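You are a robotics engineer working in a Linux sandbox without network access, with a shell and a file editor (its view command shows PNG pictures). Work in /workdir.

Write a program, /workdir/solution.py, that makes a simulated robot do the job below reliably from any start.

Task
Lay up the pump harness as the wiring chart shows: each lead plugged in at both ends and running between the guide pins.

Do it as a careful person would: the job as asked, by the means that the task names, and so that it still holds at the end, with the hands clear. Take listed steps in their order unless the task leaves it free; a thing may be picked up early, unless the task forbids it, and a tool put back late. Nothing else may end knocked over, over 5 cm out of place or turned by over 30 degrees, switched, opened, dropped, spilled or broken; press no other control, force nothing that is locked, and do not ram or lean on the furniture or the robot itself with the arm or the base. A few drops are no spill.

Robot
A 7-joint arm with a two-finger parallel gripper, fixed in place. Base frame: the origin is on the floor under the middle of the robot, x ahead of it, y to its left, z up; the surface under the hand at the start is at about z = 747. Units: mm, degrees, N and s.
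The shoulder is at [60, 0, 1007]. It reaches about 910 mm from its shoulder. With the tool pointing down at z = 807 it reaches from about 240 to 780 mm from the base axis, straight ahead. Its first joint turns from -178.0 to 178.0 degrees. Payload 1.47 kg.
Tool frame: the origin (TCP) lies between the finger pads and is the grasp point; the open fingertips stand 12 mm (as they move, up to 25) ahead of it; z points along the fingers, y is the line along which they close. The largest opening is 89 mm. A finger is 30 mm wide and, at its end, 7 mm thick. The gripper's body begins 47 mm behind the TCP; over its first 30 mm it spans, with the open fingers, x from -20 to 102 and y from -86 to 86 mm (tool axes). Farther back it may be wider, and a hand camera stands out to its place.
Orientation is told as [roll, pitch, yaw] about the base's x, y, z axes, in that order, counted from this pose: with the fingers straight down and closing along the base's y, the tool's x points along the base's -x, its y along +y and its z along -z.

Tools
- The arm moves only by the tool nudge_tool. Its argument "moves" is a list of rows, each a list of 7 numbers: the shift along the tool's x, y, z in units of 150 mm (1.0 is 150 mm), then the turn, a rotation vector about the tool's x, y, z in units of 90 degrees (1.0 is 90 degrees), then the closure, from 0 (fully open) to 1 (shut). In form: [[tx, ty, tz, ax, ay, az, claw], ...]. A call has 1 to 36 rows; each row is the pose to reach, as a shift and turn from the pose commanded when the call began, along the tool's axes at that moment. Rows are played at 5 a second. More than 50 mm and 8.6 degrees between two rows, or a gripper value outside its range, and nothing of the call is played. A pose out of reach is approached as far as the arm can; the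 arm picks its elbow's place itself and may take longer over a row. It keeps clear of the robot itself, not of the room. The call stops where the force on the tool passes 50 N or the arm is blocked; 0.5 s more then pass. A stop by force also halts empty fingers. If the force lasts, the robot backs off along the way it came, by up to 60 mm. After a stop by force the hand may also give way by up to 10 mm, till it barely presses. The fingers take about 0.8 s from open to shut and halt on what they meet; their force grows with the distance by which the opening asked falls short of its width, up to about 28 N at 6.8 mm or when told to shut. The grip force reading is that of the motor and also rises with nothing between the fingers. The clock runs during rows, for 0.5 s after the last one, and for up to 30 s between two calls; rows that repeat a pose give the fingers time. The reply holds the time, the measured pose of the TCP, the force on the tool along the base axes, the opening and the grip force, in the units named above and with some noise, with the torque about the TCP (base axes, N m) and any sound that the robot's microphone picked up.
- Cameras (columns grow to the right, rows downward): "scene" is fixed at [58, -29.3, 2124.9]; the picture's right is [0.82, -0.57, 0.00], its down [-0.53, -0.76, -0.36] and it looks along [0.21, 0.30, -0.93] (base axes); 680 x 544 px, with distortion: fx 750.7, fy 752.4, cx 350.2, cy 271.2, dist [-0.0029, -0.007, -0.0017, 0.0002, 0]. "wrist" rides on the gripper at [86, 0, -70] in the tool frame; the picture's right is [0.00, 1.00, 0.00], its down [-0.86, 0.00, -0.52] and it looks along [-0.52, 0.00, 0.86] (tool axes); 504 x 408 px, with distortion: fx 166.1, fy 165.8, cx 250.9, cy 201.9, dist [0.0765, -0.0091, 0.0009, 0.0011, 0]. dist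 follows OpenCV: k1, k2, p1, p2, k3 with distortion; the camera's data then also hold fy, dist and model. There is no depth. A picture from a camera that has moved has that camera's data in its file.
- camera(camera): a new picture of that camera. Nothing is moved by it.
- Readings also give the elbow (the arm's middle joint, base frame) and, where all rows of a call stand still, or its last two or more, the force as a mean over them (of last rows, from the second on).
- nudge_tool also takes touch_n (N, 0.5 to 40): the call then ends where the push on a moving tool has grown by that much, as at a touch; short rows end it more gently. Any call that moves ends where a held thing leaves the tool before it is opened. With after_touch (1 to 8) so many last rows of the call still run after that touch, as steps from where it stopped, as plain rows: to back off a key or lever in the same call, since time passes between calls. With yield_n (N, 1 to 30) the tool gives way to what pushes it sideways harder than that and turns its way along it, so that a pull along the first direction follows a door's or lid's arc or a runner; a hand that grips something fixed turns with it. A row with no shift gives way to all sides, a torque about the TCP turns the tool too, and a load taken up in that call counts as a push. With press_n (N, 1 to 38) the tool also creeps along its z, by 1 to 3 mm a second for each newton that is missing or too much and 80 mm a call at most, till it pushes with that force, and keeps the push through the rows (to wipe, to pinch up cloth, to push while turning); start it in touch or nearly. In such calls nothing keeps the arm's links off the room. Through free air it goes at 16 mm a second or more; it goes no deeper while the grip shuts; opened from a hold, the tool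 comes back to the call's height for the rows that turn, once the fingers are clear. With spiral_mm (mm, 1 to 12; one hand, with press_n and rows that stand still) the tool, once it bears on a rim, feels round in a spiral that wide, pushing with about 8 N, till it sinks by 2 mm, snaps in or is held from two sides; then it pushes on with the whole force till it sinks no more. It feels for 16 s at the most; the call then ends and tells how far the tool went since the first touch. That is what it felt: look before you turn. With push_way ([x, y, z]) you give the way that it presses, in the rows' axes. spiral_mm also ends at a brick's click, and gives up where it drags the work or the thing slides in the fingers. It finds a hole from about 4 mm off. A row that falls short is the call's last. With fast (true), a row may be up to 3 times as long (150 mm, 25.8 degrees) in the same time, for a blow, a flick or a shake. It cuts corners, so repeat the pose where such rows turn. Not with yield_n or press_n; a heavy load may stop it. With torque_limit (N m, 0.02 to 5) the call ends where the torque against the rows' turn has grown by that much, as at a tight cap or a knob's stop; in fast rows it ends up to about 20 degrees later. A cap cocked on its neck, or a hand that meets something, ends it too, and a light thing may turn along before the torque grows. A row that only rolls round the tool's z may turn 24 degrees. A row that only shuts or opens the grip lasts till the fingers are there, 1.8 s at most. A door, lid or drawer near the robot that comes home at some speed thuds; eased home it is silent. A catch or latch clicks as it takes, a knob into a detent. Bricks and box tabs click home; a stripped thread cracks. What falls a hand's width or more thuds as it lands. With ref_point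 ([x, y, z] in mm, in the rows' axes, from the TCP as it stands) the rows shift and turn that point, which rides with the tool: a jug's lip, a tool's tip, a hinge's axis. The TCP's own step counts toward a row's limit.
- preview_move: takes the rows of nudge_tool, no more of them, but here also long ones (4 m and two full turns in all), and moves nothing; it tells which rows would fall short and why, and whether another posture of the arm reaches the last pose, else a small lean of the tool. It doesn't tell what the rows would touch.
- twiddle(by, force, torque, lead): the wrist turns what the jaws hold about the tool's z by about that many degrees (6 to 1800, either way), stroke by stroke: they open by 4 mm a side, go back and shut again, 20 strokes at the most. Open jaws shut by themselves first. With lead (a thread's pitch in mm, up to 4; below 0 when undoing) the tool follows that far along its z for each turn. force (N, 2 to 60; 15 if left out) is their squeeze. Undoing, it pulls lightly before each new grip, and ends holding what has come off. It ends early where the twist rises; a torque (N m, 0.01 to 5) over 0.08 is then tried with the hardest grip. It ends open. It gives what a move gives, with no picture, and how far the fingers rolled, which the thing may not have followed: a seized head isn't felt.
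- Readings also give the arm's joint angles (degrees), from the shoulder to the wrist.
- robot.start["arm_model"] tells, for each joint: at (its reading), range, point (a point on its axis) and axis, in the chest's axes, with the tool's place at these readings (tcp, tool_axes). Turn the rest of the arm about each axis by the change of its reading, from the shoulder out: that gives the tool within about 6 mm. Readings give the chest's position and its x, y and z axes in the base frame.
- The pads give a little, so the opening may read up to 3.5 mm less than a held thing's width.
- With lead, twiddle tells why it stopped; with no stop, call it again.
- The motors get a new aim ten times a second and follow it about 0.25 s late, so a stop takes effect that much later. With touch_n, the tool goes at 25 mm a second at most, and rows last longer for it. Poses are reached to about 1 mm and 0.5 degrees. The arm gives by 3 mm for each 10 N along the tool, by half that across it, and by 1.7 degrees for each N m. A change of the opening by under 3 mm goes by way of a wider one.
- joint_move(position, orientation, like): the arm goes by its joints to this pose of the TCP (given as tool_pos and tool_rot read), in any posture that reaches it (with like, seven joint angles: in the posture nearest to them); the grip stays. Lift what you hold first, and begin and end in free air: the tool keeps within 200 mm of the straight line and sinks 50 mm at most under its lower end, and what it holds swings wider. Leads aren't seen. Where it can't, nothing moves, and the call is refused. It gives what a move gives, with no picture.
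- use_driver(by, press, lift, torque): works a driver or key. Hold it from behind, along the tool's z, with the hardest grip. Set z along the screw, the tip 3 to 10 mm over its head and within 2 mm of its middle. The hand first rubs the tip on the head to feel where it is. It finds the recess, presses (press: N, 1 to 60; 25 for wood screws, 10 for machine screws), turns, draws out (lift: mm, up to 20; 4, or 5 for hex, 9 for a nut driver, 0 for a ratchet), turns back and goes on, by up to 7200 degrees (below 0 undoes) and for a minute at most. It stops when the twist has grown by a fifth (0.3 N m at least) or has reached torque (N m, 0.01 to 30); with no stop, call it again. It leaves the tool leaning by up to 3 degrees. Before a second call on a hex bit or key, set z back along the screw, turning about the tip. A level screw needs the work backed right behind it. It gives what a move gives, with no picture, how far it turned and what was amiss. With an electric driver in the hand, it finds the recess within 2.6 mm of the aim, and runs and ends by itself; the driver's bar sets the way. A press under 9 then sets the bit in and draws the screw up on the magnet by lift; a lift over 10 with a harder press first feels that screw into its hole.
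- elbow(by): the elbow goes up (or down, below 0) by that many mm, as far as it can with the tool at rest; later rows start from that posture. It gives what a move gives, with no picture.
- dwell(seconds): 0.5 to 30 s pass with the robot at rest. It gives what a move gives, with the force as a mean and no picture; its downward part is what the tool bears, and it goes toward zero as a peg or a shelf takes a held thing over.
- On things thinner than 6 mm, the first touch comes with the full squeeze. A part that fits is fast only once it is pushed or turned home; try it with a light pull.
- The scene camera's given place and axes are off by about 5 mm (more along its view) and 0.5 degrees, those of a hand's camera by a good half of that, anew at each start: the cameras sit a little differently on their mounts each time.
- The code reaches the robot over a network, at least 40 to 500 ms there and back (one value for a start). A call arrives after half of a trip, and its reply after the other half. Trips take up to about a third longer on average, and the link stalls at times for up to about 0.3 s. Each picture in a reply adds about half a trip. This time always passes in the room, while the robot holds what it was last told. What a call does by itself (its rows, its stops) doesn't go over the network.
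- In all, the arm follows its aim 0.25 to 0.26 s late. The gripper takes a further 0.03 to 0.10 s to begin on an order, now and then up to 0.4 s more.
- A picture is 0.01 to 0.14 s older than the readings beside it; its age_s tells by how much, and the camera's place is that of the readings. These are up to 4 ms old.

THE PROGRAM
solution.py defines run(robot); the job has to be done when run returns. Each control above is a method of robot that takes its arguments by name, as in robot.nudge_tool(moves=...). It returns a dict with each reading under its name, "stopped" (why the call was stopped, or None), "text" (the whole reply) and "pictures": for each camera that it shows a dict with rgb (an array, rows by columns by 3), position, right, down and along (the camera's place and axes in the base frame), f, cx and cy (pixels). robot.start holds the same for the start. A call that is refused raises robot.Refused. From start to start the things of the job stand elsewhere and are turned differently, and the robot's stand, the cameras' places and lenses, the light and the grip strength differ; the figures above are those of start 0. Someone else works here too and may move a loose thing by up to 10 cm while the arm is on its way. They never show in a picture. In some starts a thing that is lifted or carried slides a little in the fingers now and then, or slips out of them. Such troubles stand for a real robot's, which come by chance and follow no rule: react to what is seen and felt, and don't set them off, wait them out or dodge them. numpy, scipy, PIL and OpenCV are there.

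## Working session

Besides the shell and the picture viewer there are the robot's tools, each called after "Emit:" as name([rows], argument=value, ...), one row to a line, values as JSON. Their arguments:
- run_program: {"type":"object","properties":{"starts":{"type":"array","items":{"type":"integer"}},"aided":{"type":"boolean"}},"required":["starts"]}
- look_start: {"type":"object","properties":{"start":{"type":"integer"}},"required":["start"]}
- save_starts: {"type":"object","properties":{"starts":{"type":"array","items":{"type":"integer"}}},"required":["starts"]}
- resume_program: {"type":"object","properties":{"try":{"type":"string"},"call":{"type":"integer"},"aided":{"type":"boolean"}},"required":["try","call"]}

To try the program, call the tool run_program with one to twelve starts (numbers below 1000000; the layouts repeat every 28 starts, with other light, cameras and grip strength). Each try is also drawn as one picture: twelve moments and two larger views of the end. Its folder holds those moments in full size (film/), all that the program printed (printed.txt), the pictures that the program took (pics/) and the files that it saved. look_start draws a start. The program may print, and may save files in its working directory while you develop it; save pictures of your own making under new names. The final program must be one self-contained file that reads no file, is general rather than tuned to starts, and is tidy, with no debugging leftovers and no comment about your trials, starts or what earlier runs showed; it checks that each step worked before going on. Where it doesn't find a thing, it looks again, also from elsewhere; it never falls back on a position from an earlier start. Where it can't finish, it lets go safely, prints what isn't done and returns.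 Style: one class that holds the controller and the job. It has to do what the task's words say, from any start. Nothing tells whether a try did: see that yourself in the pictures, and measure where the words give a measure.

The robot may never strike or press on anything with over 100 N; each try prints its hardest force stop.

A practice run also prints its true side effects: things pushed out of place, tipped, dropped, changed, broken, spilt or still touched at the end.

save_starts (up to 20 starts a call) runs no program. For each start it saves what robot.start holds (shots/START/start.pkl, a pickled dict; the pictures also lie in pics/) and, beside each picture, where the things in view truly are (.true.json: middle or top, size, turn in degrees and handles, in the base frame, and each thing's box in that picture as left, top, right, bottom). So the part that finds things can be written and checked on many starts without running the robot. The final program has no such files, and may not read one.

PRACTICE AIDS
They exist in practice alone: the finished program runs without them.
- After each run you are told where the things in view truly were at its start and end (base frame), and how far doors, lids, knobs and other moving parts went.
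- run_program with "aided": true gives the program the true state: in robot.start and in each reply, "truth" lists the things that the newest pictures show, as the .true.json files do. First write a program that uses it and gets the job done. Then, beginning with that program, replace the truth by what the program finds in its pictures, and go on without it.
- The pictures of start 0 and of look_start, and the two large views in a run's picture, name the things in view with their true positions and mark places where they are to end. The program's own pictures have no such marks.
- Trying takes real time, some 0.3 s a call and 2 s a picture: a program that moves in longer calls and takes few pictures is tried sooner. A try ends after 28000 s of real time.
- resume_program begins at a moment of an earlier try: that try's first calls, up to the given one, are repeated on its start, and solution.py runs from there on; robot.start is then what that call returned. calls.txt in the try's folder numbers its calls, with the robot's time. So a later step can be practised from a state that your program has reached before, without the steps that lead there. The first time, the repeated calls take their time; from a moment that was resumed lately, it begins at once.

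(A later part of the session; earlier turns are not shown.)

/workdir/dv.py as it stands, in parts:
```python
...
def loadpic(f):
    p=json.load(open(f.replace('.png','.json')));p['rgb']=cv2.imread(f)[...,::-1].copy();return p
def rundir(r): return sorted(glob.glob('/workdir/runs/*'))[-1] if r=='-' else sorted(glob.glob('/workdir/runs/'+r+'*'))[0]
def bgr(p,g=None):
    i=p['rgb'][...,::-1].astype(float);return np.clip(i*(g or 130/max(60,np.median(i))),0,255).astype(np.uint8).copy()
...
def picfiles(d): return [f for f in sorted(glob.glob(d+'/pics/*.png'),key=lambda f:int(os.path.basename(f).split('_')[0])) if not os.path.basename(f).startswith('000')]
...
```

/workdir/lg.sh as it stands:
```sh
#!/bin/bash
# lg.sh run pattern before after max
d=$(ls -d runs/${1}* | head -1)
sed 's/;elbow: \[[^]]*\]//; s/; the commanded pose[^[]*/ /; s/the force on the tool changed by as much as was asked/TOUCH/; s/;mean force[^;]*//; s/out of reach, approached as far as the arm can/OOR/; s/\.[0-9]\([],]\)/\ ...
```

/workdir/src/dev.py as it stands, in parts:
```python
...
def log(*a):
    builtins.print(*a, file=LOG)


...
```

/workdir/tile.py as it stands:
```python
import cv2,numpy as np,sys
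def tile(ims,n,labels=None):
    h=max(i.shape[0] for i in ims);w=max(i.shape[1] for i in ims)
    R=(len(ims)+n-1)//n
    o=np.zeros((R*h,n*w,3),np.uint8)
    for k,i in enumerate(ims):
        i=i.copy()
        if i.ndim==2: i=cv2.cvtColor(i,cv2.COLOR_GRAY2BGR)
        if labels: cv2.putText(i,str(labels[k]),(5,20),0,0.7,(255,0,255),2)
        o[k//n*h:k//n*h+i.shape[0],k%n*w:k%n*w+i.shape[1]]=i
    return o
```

Emit:
run_program(starts=[0,10,18,1], aided=true)

```text
start 0: the program ran to its end; ended at 935 s after 569 calls; force stops 0; side effects: none; picture: runs/021_start0/film.png
truly, at the start (base frame, mm): red harness lead middle [216.0, 678.0, 744.0]; red harness plug middle [152.0, 562.0, 746.0], turned -22.0 degrees; red harness plug middle [193.0, 545.0, 746.0], turned -18.0 degrees; blue harness lead middle [626.0, 202.0, 743.0]; blue harness plug middle [512.0, 140.0, 746.0], turned -44.0 degrees; blue harness plug middle [542.0, 94.0, 746.0], turned -50.0 degrees; yellow harness lead middle [652.0, 186.0, 745.0]; yellow harness plug middle [611.0, 72.0, 746.0], turned 0.0 degrees; yellow harness plug middle [650.0, 42.0, 746.0], turned -11.0 degrees; green harness lead middle [133.0, 611.0, 743.0]; green harness plug middle [18.0, 543.0, 746.0], turned -50.0 degrees; green harness plug middle [46.0, 509.0, 746.0], turned -50.0 degrees; black harness lead middle [231.0, 453.0, 743.0]; black harness plug middle [122.0, 375.0, 746.0], turned -45.0 degrees; black harness plug middle [153.0, 344.0, 746.0], turned -45.0 degrees; wiring chart middle [674.0, 487.0, 873.0], turned -58.0 degrees
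truly, at the end (base frame, mm): red harness lead middle [418.0, 352.0, 826.0]; red harness plug middle [365.0, 485.0, 785.0], turned -176.0 degrees; red harness plug middle [475.0, 213.0, 785.0], turned 39.0 degrees; blue harness lead middle [430.0, 367.0, 821.0]; blue harness plug middle [338.0, 459.0, 785.0], turned -131.0 degrees; blue harness plug middle [556.0, 294.0, 785.0], turned 130.0 degrees; yellow harness lead middle [393.0, 321.0, 808.0]; yellow harness plug middle [311.0, 431.0, 786.0], turned -129.0 degrees; yellow harness plug middle [448.0, 187.0, 786.0], turned 81.0 degrees; green harness lead middle [411.0, 352.0, 820.0]; green harness plug middle [284.0, 404.0, 785.0], turned -89.0 degrees; green harness plug middle [529.0, 267.0, 785.0], turned 40.0 degrees; black harness lead middle [398.0, 325.0, 820.0]; black harness plug middle [257.0, 378.0, 785.0], turned -175.0 degrees; black harness plug middle [502.0, 240.0, 785.0], turned 40.0 degrees
the fingers did not close on the cable alone
home 12345ABCDE laid ['black', 'blue', 'green', 'red', 'yellow']

start 10: the program ran to its end; ended at 1374 s after 786 calls; force stops 0; side effects: none; picture: runs/021_start10/film.png
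truly, at the start (base frame, mm): red harness lead middle [505.0, 344.0, 744.0]; red harness plug middle [367.0, 345.0, 746.0], turned -81.0 degrees; red harness plug middle [385.0, 288.0, 746.0], turned -82.0 degrees; blue harness lead middle [512.0, -293.0, 743.0]; blue harness plug middle [404.0, -215.0, 746.0], turned -116.0 degrees; blue harness plug middle [384.0, -254.0, 746.0], turned -116.0 degrees; yellow harness lead middle [524.0, -354.0, 743.0]; yellow harness plug middle [396.0, -313.0, 746.0], turned -67.0 degrees; yellow harness plug middle [413.0, -354.0, 746.0], turned -67.0 degrees; green harness lead middle [452.0, 366.0, 743.0]; green harness plug middle [351.0, 454.0, 746.0], turned -119.0 degrees; green harness plug middle [328.0, 416.0, 746.0], turned -123.0 degrees; black harness lead middle [366.0, 205.0, 743.0]; black harness plug middle [248.0, 204.0, 746.0], turned -104.0 degrees; black harness plug middle [237.0, 162.0, 746.0], turned -104.0 degrees; lid middle [780.0, -500.0, 900.0], turned -90.0 degrees
truly, at the end (base frame, mm): red harness lead middle [445.0, 13.0, 809.0]; red harness plug middle [501.0, 135.0, 786.0], turned -86.0 degrees; red harness plug middle [387.0, -135.0, 785.0], turned -8.0 degrees; blue harness lead middle [478.0, 7.0, 800.0]; blue harness plug middle [463.0, 136.0, 786.0], turned -173.0 degrees; yellow harness lead middle [432.0, -25.0, 838.0]; yellow harness plug middle [425.0, 136.0, 785.0], turned -175.0 degrees; yellow harness plug middle [349.0, -135.0, 785.0], turned -50.0 degrees; green harness lead middle [415.0, 12.0, 813.0]; green harness plug middle [387.0, 135.0, 785.0], turned 51.0 degrees; black harness lead middle [406.0, 16.0, 801.0]; black harness plug middle [349.0, 135.0, 785.0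], turned -178.0 degrees; black harness plug middle [425.0, -134.0, 786.0], turned -6.0 degrees
black: the plug lies too awkwardly to grip
black: the fingers did not close on the cable alone
black: the plug lies too awkwardly to grip
the fingers did not close on the cable alone
red: the plug lies too awkwardly to grip
CRASH Refused('row 1 steps farther than a row can; nothing moved')

start 18: the program ran to its end; ended at 1432 s after 655 calls; force stops 0; side effects: none; picture: runs/021_start18/film.png
truly, at the start (base frame, mm): red harness lead middle [107.0, 542.0, 744.0]; red harness plug middle [-24.0, 529.0, 746.0], turned -75.0 degrees; red harness plug middle [-12.0, 487.0, 746.0], turned -75.0 degrees; blue harness lead middle [579.0, 294.0, 743.0]; blue harness plug middle [483.0, 213.0, 746.0], turned -38.0 degrees; blue harness plug middle [517.0, 186.0, 746.0], turned -38.0 degrees; yellow harness lead middle [529.0, 223.0, 743.0]; yellow harness plug middle [467.0, 105.0, 746.0], turned -18.0 degrees; yellow harness plug middle [509.0, 91.0, 746.0], turned -18.0 degrees; green harness lead middle [135.0, 749.0, 743.0]; green harness plug middle [3.0, 731.0, 746.0], turned -73.0 degrees; green harness plug middle [16.0, 689.0, 746.0], turned -73.0 degrees; black harness lead middle [174.0, 632.0, 743.0]; black harness plug middle [73.0, 544.0, 746.0], turned -39.0 degrees; black harness plug middle [107.0, 517.0, 746.0], turned -39.0 degrees
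truly, at the end (base frame, mm): red harness lead middle [352.0, 440.0, 810.0]; red harness plug middle [295.0, 556.0, 786.0], turned -158.0 degrees; red harness plug middle [404.0, 284.0, 786.0], turned 38.0 degrees; blue harness lead middle [360.0, 400.0, 814.0]; blue harness plug middle [485.0, 365.0, 785.0], turned -164.0 degrees; blue harness plug middle [267.0, 529.0, 786.0], turned -117.0 degrees; yellow harness lead middle [330.0, 392.0, 823.0]; yellow harness plug middle [240.0, 502.0, 785.0], turned -123.0 degrees; yellow harness plug middle [378.0, 257.0, 785.0], turned -51.0 degrees; green harness lead middle [329.0, 412.0, 816.0]; green harness plug middle [213.0, 475.0, 786.0], turned -176.0 degrees; green harness plug middle [458.0, 338.0, 785.0], turned 42.0 degrees; black harness lead middle [311.0, 398.0, 818.0]; black harness plug middle [187.0, 448.0, 786.0], turned 140.0 degrees; black harness plug middle [431.0, 312.0, 786.0], turned 40.0 degrees
yellow: the fingers met something beside the plug
yellow: the fingers did not close on the cable alone
yellow: the fingers met something beside the plug
home 12345ABCDE laid ['black', 'blue', 'green', 'red', 'yellow']

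start 1: the program ran to its end; ended at 2016 s after 1154 calls; force stops 0; side effects: none; picture: runs/021_start1/film.png
truly, at the start (base frame, mm): red harness lead middle [113.0, 715.0, 744.0]; red harness plug middle [26.0, 611.0, 746.0], turned -38.0 degrees; red harness plug middle [50.0, 601.0, 746.0], turned -38.0 degrees; blue harness lead middle [447.0, 324.0, 752.0]; blue harness plug middle [329.0, 264.0, 746.0], turned -41.0 degrees; blue harness plug middle [363.0, 235.0, 746.0], turned -41.0 degrees; yellow harness lead middle [523.0, 237.0, 743.0]; yellow harness plug middle [413.0, 161.0, 746.0], turned -46.0 degrees; yellow harness plug middle [444.0, 130.0, 746.0], turned -46.0 degrees; green harness lead middle [64.0, 703.0, 744.0]; green harness plug middle [-59.0, 668.0, 746.0], turned -59.0 degrees; green harness plug middle [-48.0, 622.0, 746.0], turned -58.0 degrees; black harness lead middle [176.0, 607.0, 743.0]; black harness plug middle [89.0, 537.0, 746.0], turned -73.0 degrees; black harness plug middle [102.0, 495.0, 746.0], turned -73.0 degrees
truly, at the end (base frame, mm): red harness lead middle [343.0, 496.0, 820.0]; red harness plug middle [294.0, 627.0, 786.0], turned -150.0 degrees; red harness plug middle [404.0, 355.0, 785.0], turned 39.0 degrees; blue harness lead middle [357.0, 489.0, 814.0]; blue harness plug middle [485.0, 436.0, 786.0], turned -50.0 degrees; blue harness plug middle [267.0, 600.0, 785.0], turned -104.0 degrees; yellow harness lead middle [329.0, 473.0, 817.0]; yellow harness plug middle [240.0, 573.0, 785.0], turned -111.0 degrees; yellow harness plug middle [378.0, 328.0, 785.0], turned 40.0 degrees; green harness lead middle [340.0, 494.0, 816.0]; green harness plug middle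 [214.0, 545.0, 786.0], turned -68.0 degrees; green harness plug middle [458.0, 409.0, 785.0], turned 41.0 degrees; black harness lead middle [275.0, 361.0, 770.0]; black harness plug middle [134.0, 491.0, 746.0], turned 68.0 degrees; black harness plug middle [432.0, 381.0, 785.0], turned 41.0 degrees
black: the plug lies too awkwardly to grip
black: the plug lies too awkwardly to grip
black: the cable could not be followed
black: the plug lies too awkwardly to grip
black: the plug lies too awkwardly to grip
black: the cable could not be followed
black: the plug lies too awkwardly to grip
black: the cable could not be followed
black: the plug lies too awkwardly to grip
black: the plug lies too awkwardly to grip
black: the fingers did not close on the cable alone
black: the plug lies too awkwardly to grip
black: the cable could not be followed
black: the plug lies too awkwardly to grip
black: the fingers did not close on the cable alone
black: the plug lies too awkwardly to grip
black: the fingers did not close on the cable alone
black: the plug lies too awkwardly to grip
black: the plug lies too awkwardly to grip
black: the plug lies too awkwardly to grip
black: the fingers did not close on the cable alone
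black: the plug lies too awkwardly to grip
black: the plug lies too awkwardly to grip
black: the cable could not be followed
black: the plug lies too awkwardly to grip
black: the plug lies too awkwardly to grip
black: the fingers did not close on the cable alone
black: the plug lies too awkwardly to grip
black: the fingers did not close on the cable alone
home 1234ABCDE laid ['blue', 'green', 'red', 'yellow']
```

```bash
cd /workdir && cat > ev.sh <<'E'
#!/bin/bash
# ev.sh run [pattern]: event lines
d=$(ls -d runs/${1}* | head -1)
awk '/\. pic/{p=$3} !/^  \./{print p": "$0} /left the tool|heard: (pop|thud)|out of reach/{print p": >>"$2,$3, ($0~/left the tool/?"SLIP":""), ($0~/pop/?"POP":""), ($0~/thud/?"THUD":""), ($0~/out of reach/?"OOR":"")}' $d/log.txt | grep -v -E 'OVER|namespace' | sed 's/SPOT.*\] \[/SPOT [/; s/\. / /g; s/\.\]/]/g; s/, / /g; s/  */ /g; s/ ERR.*//' | grep -E "${2:-.}" | awk '{k=$1; if($2=="PLUG"){ if(k==lk && lp=="PLUG"){buf=$0; next} else {if(buf!="")print buf; buf=$0}} else {if(buf!="")print buf; buf=""; print}; lk=k; lp=$2} END{if(buf!="")print buf}' | cut -c1-${W:-170}
E
chmod +x ev.sh; ./ev.sh 021_start0; ./ev.sh 021_start18
```

```text
13: LEAD yellow
15: PLUG yellow fit 0.97 at [ -41 -331 -26] h 44 p 4
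18: PLUG yellow fit 0.99 at [ -42 -332 -27] h 44 p 8
18: DEPTH 4.0 4.0 0.0
18: SPOT [-106 -242 -28]
22: PLUG yellow fit 0.90 at [-118 -189 -21] h 38 p 29
25: PLUG yellow fit 0.96 at [-119 -190 -21] h 39 p 31
25: DEPTH 7 4.8 0.0
30: PATHS yel:450 x[[65 1]] u0
30: GRASP yellow 450 215 236 [ 53.9 -42.7 -13.9 1 ] -141 11 v -22
36: PATHS yel:450 x[[8 -10]] u0
40: LEAD black
42: PLUG black fit 0.57 at [-174 185 -28] h 12 p 17
44: PLUG black fit 0.58 at [-173 186 -28] h -6 p 7
46: PLUG black fit 0.58 at [-173 186 -28] h -6 p 7
48: PLUG black fit 0.86 at [-172 229 -28] h -8 p 9
51: PLUG black fit 0.88 at [-174 185 -28] h 0 p 0
51: DEPTH 4.0 4.0 0.0
51: SPOT [-106 242 -28]
55: PLUG black fit 0.77 at [-102 214 -24] h -56 p 36
58: PLUG black fit 0.86 at [-102 214 -24] h -60 p 31
58: DEPTH 7 7.0 0.0
63: PATHS yel:452 x[[7 -12]] u0 | bla:460 x[[73 55]] u0
63: GRASP black 460 240 262 [84.8 14.8 49.7 1 ] -116 15 v -22
69: PATHS yel:452 x[[6 -11]] u0 | bla:458 x[[9 -7]] u0
73: LEAD blue
75: PLUG blue fit 0.89 at [-101 -267 -28] h -26 p -2
78: PLUG blue fit 0.94 at [ -77 -214 -27] h -35 p -5
78: DEPTH 4.0 4.0 0.0
78: SPOT [ 72 -256 -28]
82: PLUG blue fit 0.98 at [ 103 -212 -22] h 99 p 21
85: PLUG blue fit 0.88 at [ 103 -212 -23] h 102 p 28
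85: DEPTH 7 7.0 0.0
90: PATHS blu:450 x[[137 -29]] u0 | yel:450 x[[7 -11]] u0 | bla:458 x[[8 -7]] u0
90: GRASP blue 450 218 230 [136.7 0.1 -29 1 ] -114 -3 v -22
90: !! the fingers did not close on the cable alone
95: PATHS blu:448 x[[137 -29]] u0 | yel:454 x[[8 -13]] u0 | bla:464 x[[8 -7]] u0
95: GRASP blue 448 235 214 [141.1 14.7 -25.1 1 ] -96 -27 v 22
101: PATHS blu:450 x[[4 19]] u0 | yel:454 x[[6 -13]] u0 | bla:460 x[[9 -9]] u0
103: LEAD green
105: PLUG green fit 0.60 at [-133 378 -29] h -9 p 6
108: PLUG green fit 0.96 at [-133 377 -27] h -5 p 6
108: DEPTH 4.0 4.0 0.0
108: SPOT [-68 242 -28]
112: PLUG green fit 0.88 at [-83 218 -21] h -56 p 31
115: PLUG green fit 0.90 at [-83 219 -22] h -57 p 32
115: DEPTH 7 7.0 0.0
120: PATHS blu:450 x[[8 18]] u0 | yel:452 x[[6 -14]] u0 | gre:456 x[[60 60]] u0 | bla:458 x[[8 -8]] u0
120: GRASP green 456 228 266 [73.6 28.3 56.8 1 ] -112 1 v -36
126: PATHS blu:452 x[[9 6]] u0 | yel:460 x[[5 -16]] u0 | gre:458 x[[3 3]] u0 | bla:462 x[[8 -5]] u0
126: LEAD red
128: PLUG red fit 0.99 at [-19 335 -27] h 16 p 1
131: PLUG red fit 0.97 at [ -6 308 -27] h 19 p 7
131: DEPTH 4.0 4.0 0.0
131: SPOT [ 76 240 -28]
135: PLUG red fit 0.99 at [ 58 232 -23] h -100 p 26
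138: PLUG red fit 0.97 at [ 57 232 -23] h -99 p 25
138: DEPTH 7 7.0 0.0
143: PATHS red:456 x[[114 31]] u0 | blu:456 x[[9 0]] u0 | yel:462 x[[6 -18]] u0 | gre:458 x[[2 1]] u0 | bla:464 x[[9 -9]] u0
143: GRASP red 456 235 214 [118.6 -28.1 17.2 1 ] -106 -6 v 22
149: PATHS red:462 x[[9 -1]] u0 | blu:460 x[[9 -4]] u20 | yel:456 x[[7 -18]] u0 | gre:466 x[[6 -10]] u4 | bla:460 x[[8 -10]] u0
154: PATHS red:462 x[[9 -1]] u0 | blu:462 x[[9 -7]] u2 | yel:458 x[[3 -16]] u0 | gre:454 x[[4 1]] u10 | bla:468 x[[8 -11]] u0
154: !! home 12345ABCDE laid ['black' 'blue' 'green' 'red' 'yellow']
13: LEAD green
15: PLUG green fit 0.97 at [-26 427 -28] h -27 p -4
18: PLUG green fit 0.97 at [-26 426 -26] h -28 p 8
18: DEPTH 4.0 4.0 0.0
18: SPOT [-88 236 -28]
22: PLUG green fit 0.97 at [-44 249 -22] h -78 p 23
25: PLUG green fit 0.95 at [-45 249 -24] h -78 p 19
25: DEPTH 7 7.0 0.0
30: PATHS gre:458 x[[108 1]] u0
30: GRASP green 458 229 208 [ 89.3 51 -13.7 1 ] -30 -18 v 22
36: PATHS gre:454 x[[91 6]] u0
36: GRASP green 454 245 224 [ 80.7 44.3 -16.6 1 ] -44 -1 v 22
42: PATHS gre:454 x[[6 -10]] u2
46: LEAD red
48: PLUG red fit 0.65 at [-169 342 -28] h -32 p 7
50: PLUG red fit 0.97 at [-190 304 -26] h -34 p 5
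53: PLUG red fit 0.99 at [-190 303 -27] h -31 p 6
53: DEPTH 4.0 4.0 0.0
53: SPOT [ 56 246 -28]
57: PLUG red fit 0.99 at [ -2 242 -22] h -88 p 27
60: PLUG red fit 0.98 at [ -3 241 -22] h -89 p 25
60: DEPTH 7 7.0 0.0
65: PATHS red:462 x[[147 39]] u0 | gre:456 x[[5 -10]] u8
65: GRASP red 462 238 216 [143 -32 30.8 1 ] -118 -1 v 22
71: PATHS red:458 x[[9 -7]] u0 | gre:454 x[[9 -8]] u6
75: LEAD black
77: PLUG black fit 0.74 at [-87 290 -27] h 1 p 0
80: PLUG black fit 0.84 at [-80 236 -27] h 0 p -6
80: DEPTH 4.0 4.0 0.0
80: SPOT [-106 242 -28]
85: PLUG black fit 0.81 at [-67 230 -26] h -63 p 31
88: PLUG black fit 0.89 at [-68 231 -24] h -64 p 24
88: DEPTH 7 7.0 0.0
93: PATHS red:460 x[[6 -2]] u0 | gre:456 x[[6 -8]] u10 | bla:460 x[[52 25]] u0
93: GRASP black 460 240 232 [44.7 37.1 -7.9 1 ] -32 12 v 22
99: PATHS red:460 x[[8 -2]] u0 | gre:462 x[[9 -14]] u2 | bla:462 x[[8 5]] u0
101: LEAD blue
103: PLUG blue fit 0.98 at [ -40 -240 -27] h 5 p -0
106: PLUG blue fit 0.94 at [ -28 -287 -27] h 0 p 7
106: DEPTH 4.0 0.8 0.0
106: SPOT [ -70 -242 -28]
110: PLUG blue fit 0.96 at [ -87 -203 -26] h 39 p 1
113: PLUG blue fit 0.97 at [ -87 -203 -26] h 41 p 1
113: DEPTH 4.0 4.0 0.0
118: PATHS red:462 x[[8 -1]] u0 | blu:452 x[[-28 53]] u0 | gre:462 x[[9 -7]] u0 | bla:462 x[[8 5]] u0
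118: GRASP blue 452 219 196 [-35.2 -20 62 0.9] -100 29 v 23
124: PATHS red:464 x[[9 -4]] u0 | blu:456 x[[-8 13]] u0 | gre:458 x[[-3 -7]] u4 | bla:454 x[[7 5]] u0
124: LEAD yellow
126: PLUG yellow fit 0.95 at [-100 -345 -26] h 28 p -6
129: PLUG yellow fit 1.00 at [-121 -307 -27] h 22 p 4
129: DEPTH 4.0 4.0 0.0
129: SPOT [-106 -242 -28]
133: PLUG yellow fit 0.64 at [-136 -179 -21] h 64 p 5
136: PLUG yellow fit 0.99 at [-137 -177 -24] h 60 p 18
136: DEPTH 2.3 0.1 0.0
136: !! yellow: the fingers met something beside the plug
139: PLUG yellow fit 0.63 at [-138 -176 -26] h 62 p 8
139: SPOT [-106 -242 -28]
144: TEASE 454 60 [ -94.5 -114.4 0.4 0.8] 48 27 [-106 -242 -28]
144: !! yellow: the fingers did not close on the cable alone
147: PLUG yellow fit 0.63 at [-136 -178 -20] h 64 p 7
150: PLUG yellow fit 0.98 at [-137 -178 -24] h 63 p 16
150: DEPTH 1.7 -0.3 0.0
150: !! yellow: the fingers met something beside the plug
153: PLUG yellow fit 0.63 at [-138 -176 -26] h 64 p 6
153: SPOT [-106 -242 -28]
158: TEASE 450 110 [-62.1 -85.7 23.7 0.8] 33 34 [-106 -242 -28]
160: PLUG yellow fit 0.94 at [-105 -213 -22] h 82 p 18
163: PLUG yellow fit 0.98 at [-105 -213 -23] h 83 p 20
163: DEPTH 7 7.7 0.0
168: PATHS red:462 x[[9 -2]] u0 | blu:456 x[[-8 4]] u0 | yel:452 x[[65 52]] u0 | gre:460 x[[6 4]] u10 | bla:458 x[[8 5]] u0
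168: GRASP yellow 452 216 194 [ 78.6 -21.4 51.7 1 ] -60 3 v 22
174: PATHS red:468 x[[9 -4]] u0 | blu:458 x[[-8 -4]] u0 | yel:456 x[[2 -2]] u0 | gre:456 x[[-5 -2]] u8 | bla:462 x[[9 6]] u0
179: PATHS red:462 x[[9 -5]] u0 | blu:470 x[[-8 -4]] u0 | yel:454 x[[2 -2]] u0 | gre:456 x[[-4 -2]] u10 | bla:460 x[[8 10]] u0
179: !! home 12345ABCDE laid ['black' 'blue' 'green' 'red' 'yellow']
```

```bash
cd /workdir && python3 - <<'E'
from dv import *
ims=[]
for run in ('021_start0','021_start18'):
    fs=[f for f in picfiles(rundir(run)) if 'scene' in f]
    ims+=[bgr(loadpic(f))[60:460,90:650] for f in fs[-4:]]
cv2.imwrite('v/a.png',cv2.resize(tile(ims,4),None,fx=.85,fy=.85,interpolation=cv2.INTER_AREA))
E
```

```text
(no output)
```

View /workdir/v/a.png

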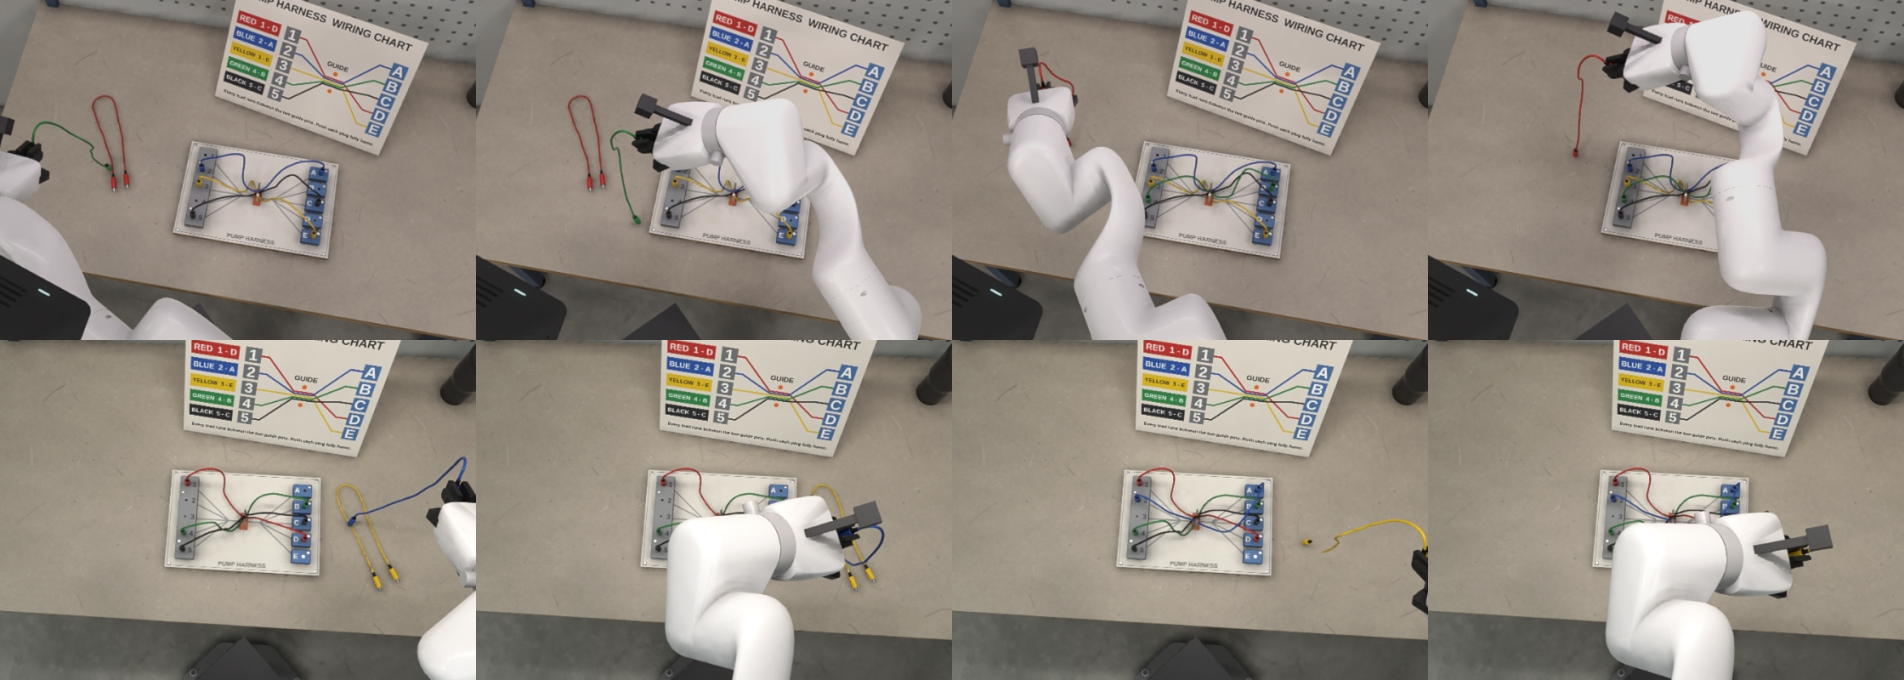

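```bash
cd /workdir && ./ev.sh 021_start10 | sed 's/u[0-9]* | /| /g' | head -90; tail -22 runs/021_start10/log.txt | cut -c1-220 | grep -v '^    '
```

```text
11: LEAD black
13: PLUG black fit 0.56 at [-189 161 -28] h -10 p 4
15: PLUG black fit 0.63 at [-188 162 -27] h -22 p 12
18: PLUG black fit 0.90 at [-188 161 -27] h -14 p -1
18: DEPTH 4.0 4.0 0.0
18: SPOT [-106 242 -27]
22: PLUG black fit 0.83 at [-127 160 -27] h -103 p -24
25: PLUG black fit 0.92 at [-127 160 -26] h -94 p 14
25: !! black: the plug lies too awkwardly to grip
28: PLUG black fit 0.83 at [-128 160 -27] h -102 p -21
28: SPOT [-106 242 -27]
33: TEASE 470 34 [-127.7 116.6 -21.5 0.8] -76 6 [-106 242 -27]
33: !! black: the fingers did not close on the cable alone
36: PLUG black fit 0.80 at [-127 160 -27] h -103 p -22
39: PLUG black fit 0.91 at [-127 160 -27] h -94 p 15
39: !! black: the plug lies too awkwardly to grip
42: PLUG black fit 0.85 at [-127 160 -26] h -102 p -19
42: SPOT [-106 242 -27]
47: TEASE 466 118 [-63.1 67.6 -14.9 0.8] -3 -7 [-106 242 -27]
49: PLUG black fit 0.78 at [-78 203 -21] h -99 p 36
52: PLUG black fit 0.85 at [-79 203 -22] h -99 p 35
52: DEPTH 7 7.0 0.0
57: PATHS bla:464 x[[35 31]] u0
57: GRASP black 464 242 220 [60.3 42.8 1.8 0.9] -67 20 v 22
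63: PATHS bla:462 x[[7 3]] u0
67: LEAD blue
69: PLUG blue fit 0.95 at [ -41 -255 -27] h -26 p 0
72: PLUG blue fit 0.93 at [ -22 -215 -27] h -26 p -8
72: DEPTH 4.0 4.0 0.0
72: SPOT [ 72 -256 -27]
76: PLUG blue fit 0.96 at [ 97 -219 -22] h 101 p 19
79: PLUG blue fit 0.90 at [ 97 -219 -22] h 102 p 25
79: DEPTH 7 7.0 0.0
84: PATHS blu:448 x[[137 -29]] | bla:464 x[[8 2]] u0
84: GRASP blue 448 217 228 [137.4 -0.1 -29.4 1 ] -115 -5 v -22
84: !! the fingers did not close on the cable alone
89: PATHS blu:450 x[[138 -30]] | bla:464 x[[7 2]] u0
89: GRASP blue 450 236 214 [141.8 13.2 -25.7 1 ] -96 -28 v 22
95: PATHS blu:452 x[[8 3]] | bla:468 x[[8 -3]] u0
99: LEAD red
101: PLUG red fit 0.98 at [-59 345 -27] h 9 p -1
104: PLUG red fit 0.99 at [-38 278 -27] h 14 p 6
104: DEPTH 4.0 4.0 0.0
104: SPOT [ 76 240 -27]
108: PLUG red fit 0.99 at [ 30 169 -7] h -50 p 26
111: PLUG red fit 0.92 at [ 29 168 -7] h -49 p 30
111: !! red: the plug lies too awkwardly to grip
114: PLUG red fit 0.99 at [ 30 168 -6] h -49 p 13
114: SPOT [ 76 240 -27]
119: TEASE 458 40 [ 66.8 121.1 7.9 0.9] -56 1 [ 76 240 -27]
121: PLUG red fit 0.98 at [ 55 218 -20] h -91 p 35
124: PLUG red fit 0.93 at [ 55 217 -19] h -92 p 39
124: DEPTH 7 7.0 0.0
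126: LAYOUT False
126: SPOT [ 56 246 -27]
128: PLUG red fit 0.96 at [ 56 247 -20] h -105 p 23
131: PLUG red fit 0.97 at [ 57 247 -23] h -106 p 27
131: DEPTH 7 7.0 0.0
133: LAYOUT False
133: SPOT [ 76 240 -27]
135: PLUG red fit 1.00 at [ 76 240 -23] h -110 p 22
138: PLUG red fit 0.98 at [ 76 240 -24] h -109 p 24
138: DEPTH 7 7.0 0.0
140: LAYOUT False
140: SPOT [ 36 250 -27]
142: PLUG red fit 0.97 at [ 14 240 -26] h -112 p 16
145: PLUG red fit 0.97 at [ 14 240 -25] h -109 p 8
145: DEPTH 7 2.1 0.0
147: LAYOUT False
147: SPOT [ 36 250 -27]
149: PLUG red fit 0.98 at [ 28 242 -26] h -119 p 15
152: PLUG red fit 0.97 at [ 28 242 -25] h -118 p 9
152: DEPTH 7 7.0 0.0
157: PATHS red:462 x[[91 -12]] | blu:454 x[[9 3]] | bla:488 x[[6 -15]] u0
157: GRASP red 462 238 216 [100.7 13.1 -16.1 1 ] -123 4 v 22
163: PATHS red:464 x[[3 -4]] | blu:452 x[[9 -2]] | bla:474 x[[8 -10]] u0
167: LEAD green
169: PLUG green fit 0.94 at [ 2 224 -27] h -35 p -1
172: PLUG green fit 0.95 at [ 2 224 -27] h -35 p 5
172: DEPTH 4.0 4.4 0.0
172: SPOT [-68 242 -27]
176: PLUG green fit 0.85 at [-102 211 -22] h -108 p 0
179: PLUG green fit 0.93 at [-103 211 -25] h -107 p 14
179: DEPTH 7 7.0 0.0
184: PATHS red:482 x[[0 -5]] | blu:448 x[[9 1]] | gre:452 x[[-3 4]] | bla:472 x[[7 -5]] u0
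184: LEAD yellow
186: PLUG yellow fit 0.98 at [ -29 -313 -27] h 22 p 4
189: PLUG yellow fit 0.99 at [ -29 -314 -27] h 23 p 8
189: DEPTH 4.0 4.0 0.0
189: SPOT [-106 -242 -27]
  File "solution.py", line 766, in look_from
  File "solution.py", line 715, in travel
  File "solution.py", line 701, in move
  File "solution.py", line 663, in play
  File "solution.py", line 1188, in call
Refused: row 1 steps farther than a row can; nothing moved

!! CRASH Refused('row 1 steps farther than a row can; nothing moved')
```

```bash
cd /workdir && ./ev.sh 021_start1 | grep -v PATHS | head -60
```

```text
11: LEAD red
13: PLUG red fit 0.94 at [-125 314 -28] h 6 p 10
16: PLUG red fit 0.97 at [-115 290 -27] h 5 p 0
16: DEPTH 4.0 4.0 0.0
16: SPOT [ 76 240 -28]
20: PLUG red fit 0.98 at [ 56 224 -24] h -106 p 20
23: PLUG red fit 0.98 at [ 56 223 -22] h -108 p 21
23: DEPTH 7 7.0 16.0
28: GRASP red 460 237 216 [121.7 -25.9 -4.8 1 ] -103 -16 v 22
38: LEAD black
40: PLUG black fit 0.57 at [-154 177 -28] h -28 p -3
42: PLUG black fit 0.86 at [-153 179 -28] h -32 p 11
45: PLUG black fit 0.91 at [-153 178 -28] h -27 p -2
45: DEPTH 4.0 4.0 0.0
45: SPOT [-106 242 -28]
49: PLUG black fit 0.58 at [-130 142 -29] h 92 p 25
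52: PLUG black fit 0.66 at [-128 142 -31] h 114 p 45
52: !! black: the plug lies too awkwardly to grip
55: PLUG black fit 0.63 at [-131 151 -27] h -77 p -15
58: PLUG black fit 0.86 at [-132 151 -28] h -67 p 12
58: !! black: the plug lies too awkwardly to grip
61: PLUG black fit 0.59 at [-130 141 -29] h 89 p 28
61: SPOT [-106 242 -28]
66: !! black: the cable could not be followed
69: PLUG black fit 0.59 at [-132 150 -28] h -76 p -19
72: PLUG black fit 0.89 at [-132 151 -27] h -65 p -0
72: !! black: the plug lies too awkwardly to grip
75: PLUG black fit 0.60 at [-130 142 -29] h 92 p 26
78: PLUG black fit 0.64 at [-129 143 -30] h 114 p 47
78: !! black: the plug lies too awkwardly to grip
81: PLUG black fit 0.57 at [-130 142 -29] h 91 p 26
83: PLUG black fit 0.59 at [-133 153 -28] h -64 p 12
83: SPOT [-106 242 -28]
88: !! black: the cable could not be followed
91: PLUG black fit 0.60 at [-131 144 -29] h 91 p 26
94: PLUG black fit 0.66 at [-128 141 -31] h 110 p 56
94: !! black: the plug lies too awkwardly to grip
97: PLUG black fit 0.61 at [-131 150 -27] h -74 p -7
97: SPOT [-106 242 -28]
102: !! black: the cable could not be followed
105: PLUG black fit 0.79 at [-132 152 -25] h -69 p -6
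108: PLUG black fit 0.91 at [-132 151 -26] h -66 p -2
108: !! black: the plug lies too awkwardly to grip
118: LEAD blue
120: PLUG blue fit 0.62 at [-153 -189 -28] h 4 p -2
123: PLUG blue fit 0.96 at [-153 -190 -27] h 4 p -3
123: DEPTH 4.0 4.0 0.0
123: SPOT [ 72 -256 -28]
127: PLUG blue fit 0.98 at [ 64 -224 -24] h 96 p 14
130: PLUG blue fit 0.95 at [ 64 -224 -26] h 94 p 15
130: DEPTH 7 7.0 0.0
135: GRASP blue 450 218 204 [ 31 -21.3 -16.3 1 ] -53 1 v 22
145: LEAD green
147: PLUG green fit 0.61 at [-170 375 -28] h -18 p 7
150: PLUG green fit 0.97 at [-170 374 -27] h -14 p 6
150: DEPTH 4.0 4.0 0.0
150: SPOT [-68 242 -28]
154: PLUG green fit 0.90 at [-89 210 -24] h -60 p 23
157: PLUG green fit 0.95 at [-89 210 -24] h -62 p 25
157: DEPTH 7 7.0 0.0
```

```bash
cd /workdir && tail -34 runs/021_start10/log.txt | head -16 | cut -c1-330 | sed 's/;elbow: \[[^]]*\]//'; W=200 ./lg.sh 021_start10 'LAYOUT' 8 0 1; python3 - <<'E'
from dv import *
ims=[]
fs=picfiles(rundir('021_start10'))
ims+=[bgr(loadpic(fs[n-1]))[:340] for n in (22,25,34,111,125,126)]
fs=picfiles(rundir('021_start1'))
ims+=[bgr(loadpic(fs[n-1]))[:340] for n in (48,52,62)]
cv2.imwrite('v/a.png',tile(ims,3))
E
```

```text
Traceback (most recent call last):
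  File "solution.py", line 1226, in run
    try: j.run()
         ~~~~~^^
  File "solution.py", line 1161, in run
    self.route(4, NECK_W + 4)
    ~~~~~~~~~~^^^^^^^^^^^^^^^
  File "solution.py", line 1135, in route
    paths = self.courses()
  File "solution.py", line 1090, in courses
    views = self.survey()
  File "solution.py", line 774, in survey
    return [self.look_from(u, middle + v, w, 0, tilt) for u, v, w, tilt in
            ~~~~~~~~~~~~~~^^^^^^^^^^^^^^^^^^^^^^^^^^^
  File "solution.py", line 766, in look_from
    self.travel(reachable(shifted(pose, hand_axes(pose) @ ([0, 0, FINGERTIP] - CAMERA))))
LAYOUT False
```

View /workdir/v/a.png

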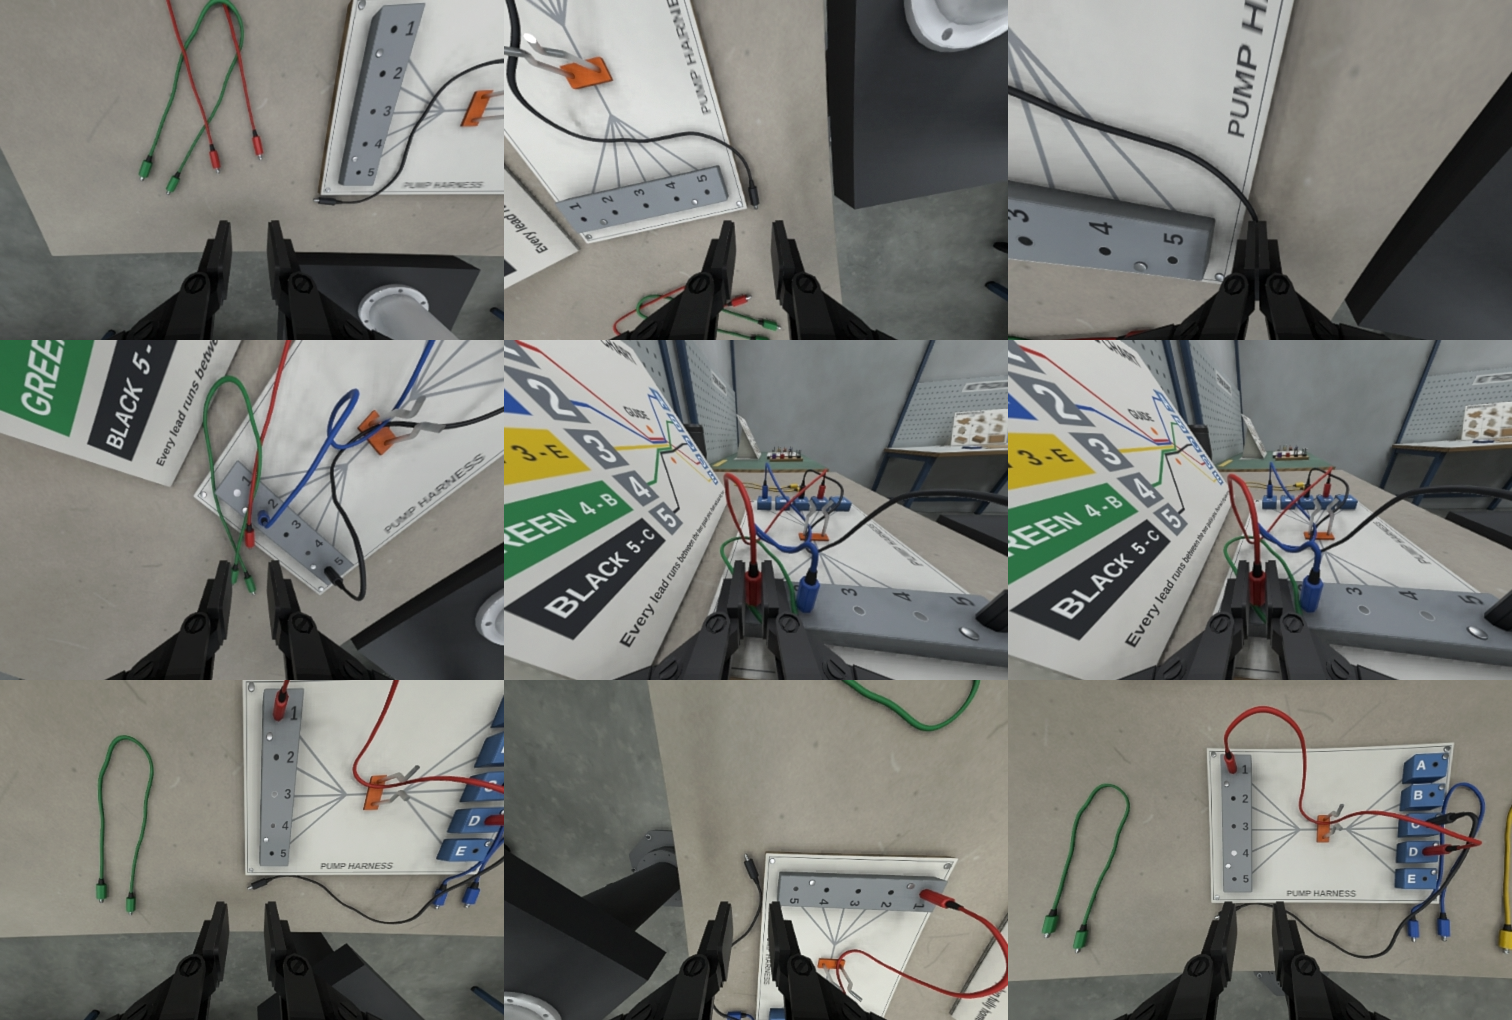

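```bash
cd /workdir && ls runs/021_start10/pics | sed -n 38,46p; python3 - <<'E'
from dv import *
ims=[]
for run,ks in (('021_start10',(0,1,4,5)),('021_start1',(0,1,2,3))):
    fs=[f for f in picfiles(rundir(run)) if 'scene' in f]
    ims+=[bgr(loadpic(fs[k]))[100:500,40:600] for k in ks]
cv2.imwrite('v/a.png',cv2.resize(tile(ims,4),None,fx=.85,fy=.85,interpolation=cv2.INTER_AREA))
E
W=120 ./lg.sh 021_start10 'SPOT' 0 9 1 | tail -9;  W=120 ./lg.sh 021_start1 'LEAD black' 0 30 1 | tail -12; grep -B12 Traceback runs/021_start10/log.txt | cut -c1-250 | sed 's/;elbow: \[[^]]*\]//' | tail -8
```

```text
059_wrist.png
061_wrist.json
061_wrist.png
070_scene.json
070_scene.png
074_scene.json
074_scene.png
091_wrist.json
091_wrist.png
  . 55 90s 13  P: [222 165 1175];F: [0 1 0];op: 11.8 [38 -66 27 140 -22 83 67]
  . 57 93s 13  P: [376 261 1177];F: [-0 -1 0];op: 11.8 [56 -48 -12 143 -26 36 24]
  . 58 96s 13  P: [308 149 1175];F: [0 -0 -0];op: 11.8 [78 -80 -36 140 -15 69 -30]
  . 60 99s joint 0  P: [308 148 1175];F: [0 0 -0];op: 11.8 [-13 -48 1 135 51 96 -92]
  . 61 102s 11  P: [368 -8 1044];F: [-0 -0 0];op: 11.8 [-16 -24 -16 136 38 91 -121]
  . 62 104s 11  P: [423 -150 924];F: [-0 0 -0];op: 11.8 [-21 12 -25 118 40 91 -145]
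  . 63 107s 8  P: [419 -180 842];F: [-1 0 0];op: 11.8 [-40 50 -17 95 53 119 -161]
  . 64 110s 12 {'touch_n': 5.0} P: [422 -155 810];F: [1 -0 -0];op: 11.8 [-38 51 -17 98 54 115 -164]
  . 65 110s 1 {'touch_n': 5.0} P: [423 -155 808];F: [0 -0 -0];op: 11.8 [-38 52 -17 98 54 115 -164]
  . 156 298s 2  P: [108 499 767];F: [-0 -0 1];op: 12.1 [77 25 7 119 3 38 62]
  . 157 301s 8  P: [110 499 866];F: [-0 0 0];op: 12.1 [75 14 8 116 3 52 62]
SPOT [(np.float32(2.0) -24) (np.float32(1.8) -21) (np.float32(1.5) -18) (np.float32(1.2) -15) (np.float32(1.0) -12) (np.
  . 158 304s 13  P: [88 494 1175];F: [-0 0 0];op: 12.1 [86 -4 21 100 -49 85 94]
  . 160 307s 10  P: [118 490 1174];F: [-0 -0 0];op: 12.1 [104 -30 -17 132 -32 29 30]
  . 161 310s 10  P: [148 502 1174];F: [0 0 -0];op: 12.1 [153 -47 -63 115 -10 49 -41]
  . 163 313s joint 0  P: [148 500 1175];F: [0 0 0];op: 12.1 [63 -13 0 112 50 65 -81]
  . 164 316s 11  P: [302 430 1042];F: [-0 0 -0];op: 12.1 [53 -1 -13 117 53 73 -110]
  . 165 319s 11  P: [441 369 923];F: [-0 -0 0];op: 12.1 [40 24 -18 103 55 81 -129]
  . 166 322s 8  P: [460 346 840];F: [0 0 0];op: 12.1 [22 53 -10 89 73 107 -147]
  . 167 325s 12 {'touch_n': 5.0} P: [443 365 810];F: [0 0 0];op: 12.1 [25 55 -10 91 75 104 -150]
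  . 168 326s 1 {'touch_n': 5.0} P: [443 365 808];F: [0 -0 0];op: 12.1 [25 55 -10 91 75 103 -150]
  . 779 1362s nudge 2  P: [346.9, -157.1, 791.3];F: [0.0, 0.0, -0.3];mean force: [0.14, -0.02, -0.23];op: 19.9 [-50, 50, -9, 106, 43, 110, -169]
  . 780 1364s nudge 4  P: [342.2, -195.9, 802.4];F: [0.0, 0.2, -0.9];op: 19.9 [-52, 50, -10, 101, 41, 113, -167]
  . 781 1365s nudge 2  P: [342.2, -195.9, 802.4];F: [-0.1, -0.7, -0.2];mean force: [-0.16, 0.06, 0.27];op: 25.8 [-52, 50, -10, 101, 41, 113, -167]
  . 782 1368s nudge 12  P: [326.6, -150.6, 938.0];F: [1.1, 0.0, -0.3];op: 25.8 [-50, -18, -16, 152, 50, 78, -136]
  . 783 1372s nudge 11  P: [325.4, -95.5, 923.2];F: [0.1, -0.2, -0.4];op: 25.8 [-72, -78, 41, 172, 66, 74, -71]
  . pic 199 wrist
  . 785 1374s joint 0  P: [242.6, -58.9, 1027.5];F: [0.3, -0.3, 0.5];op: 25.8;the forearm leant on something, up to 40 N;stopped: the arm was blocked (forearm on the robot's body); the commanded pose is now the measured o
Traceback (most recent call last):
```

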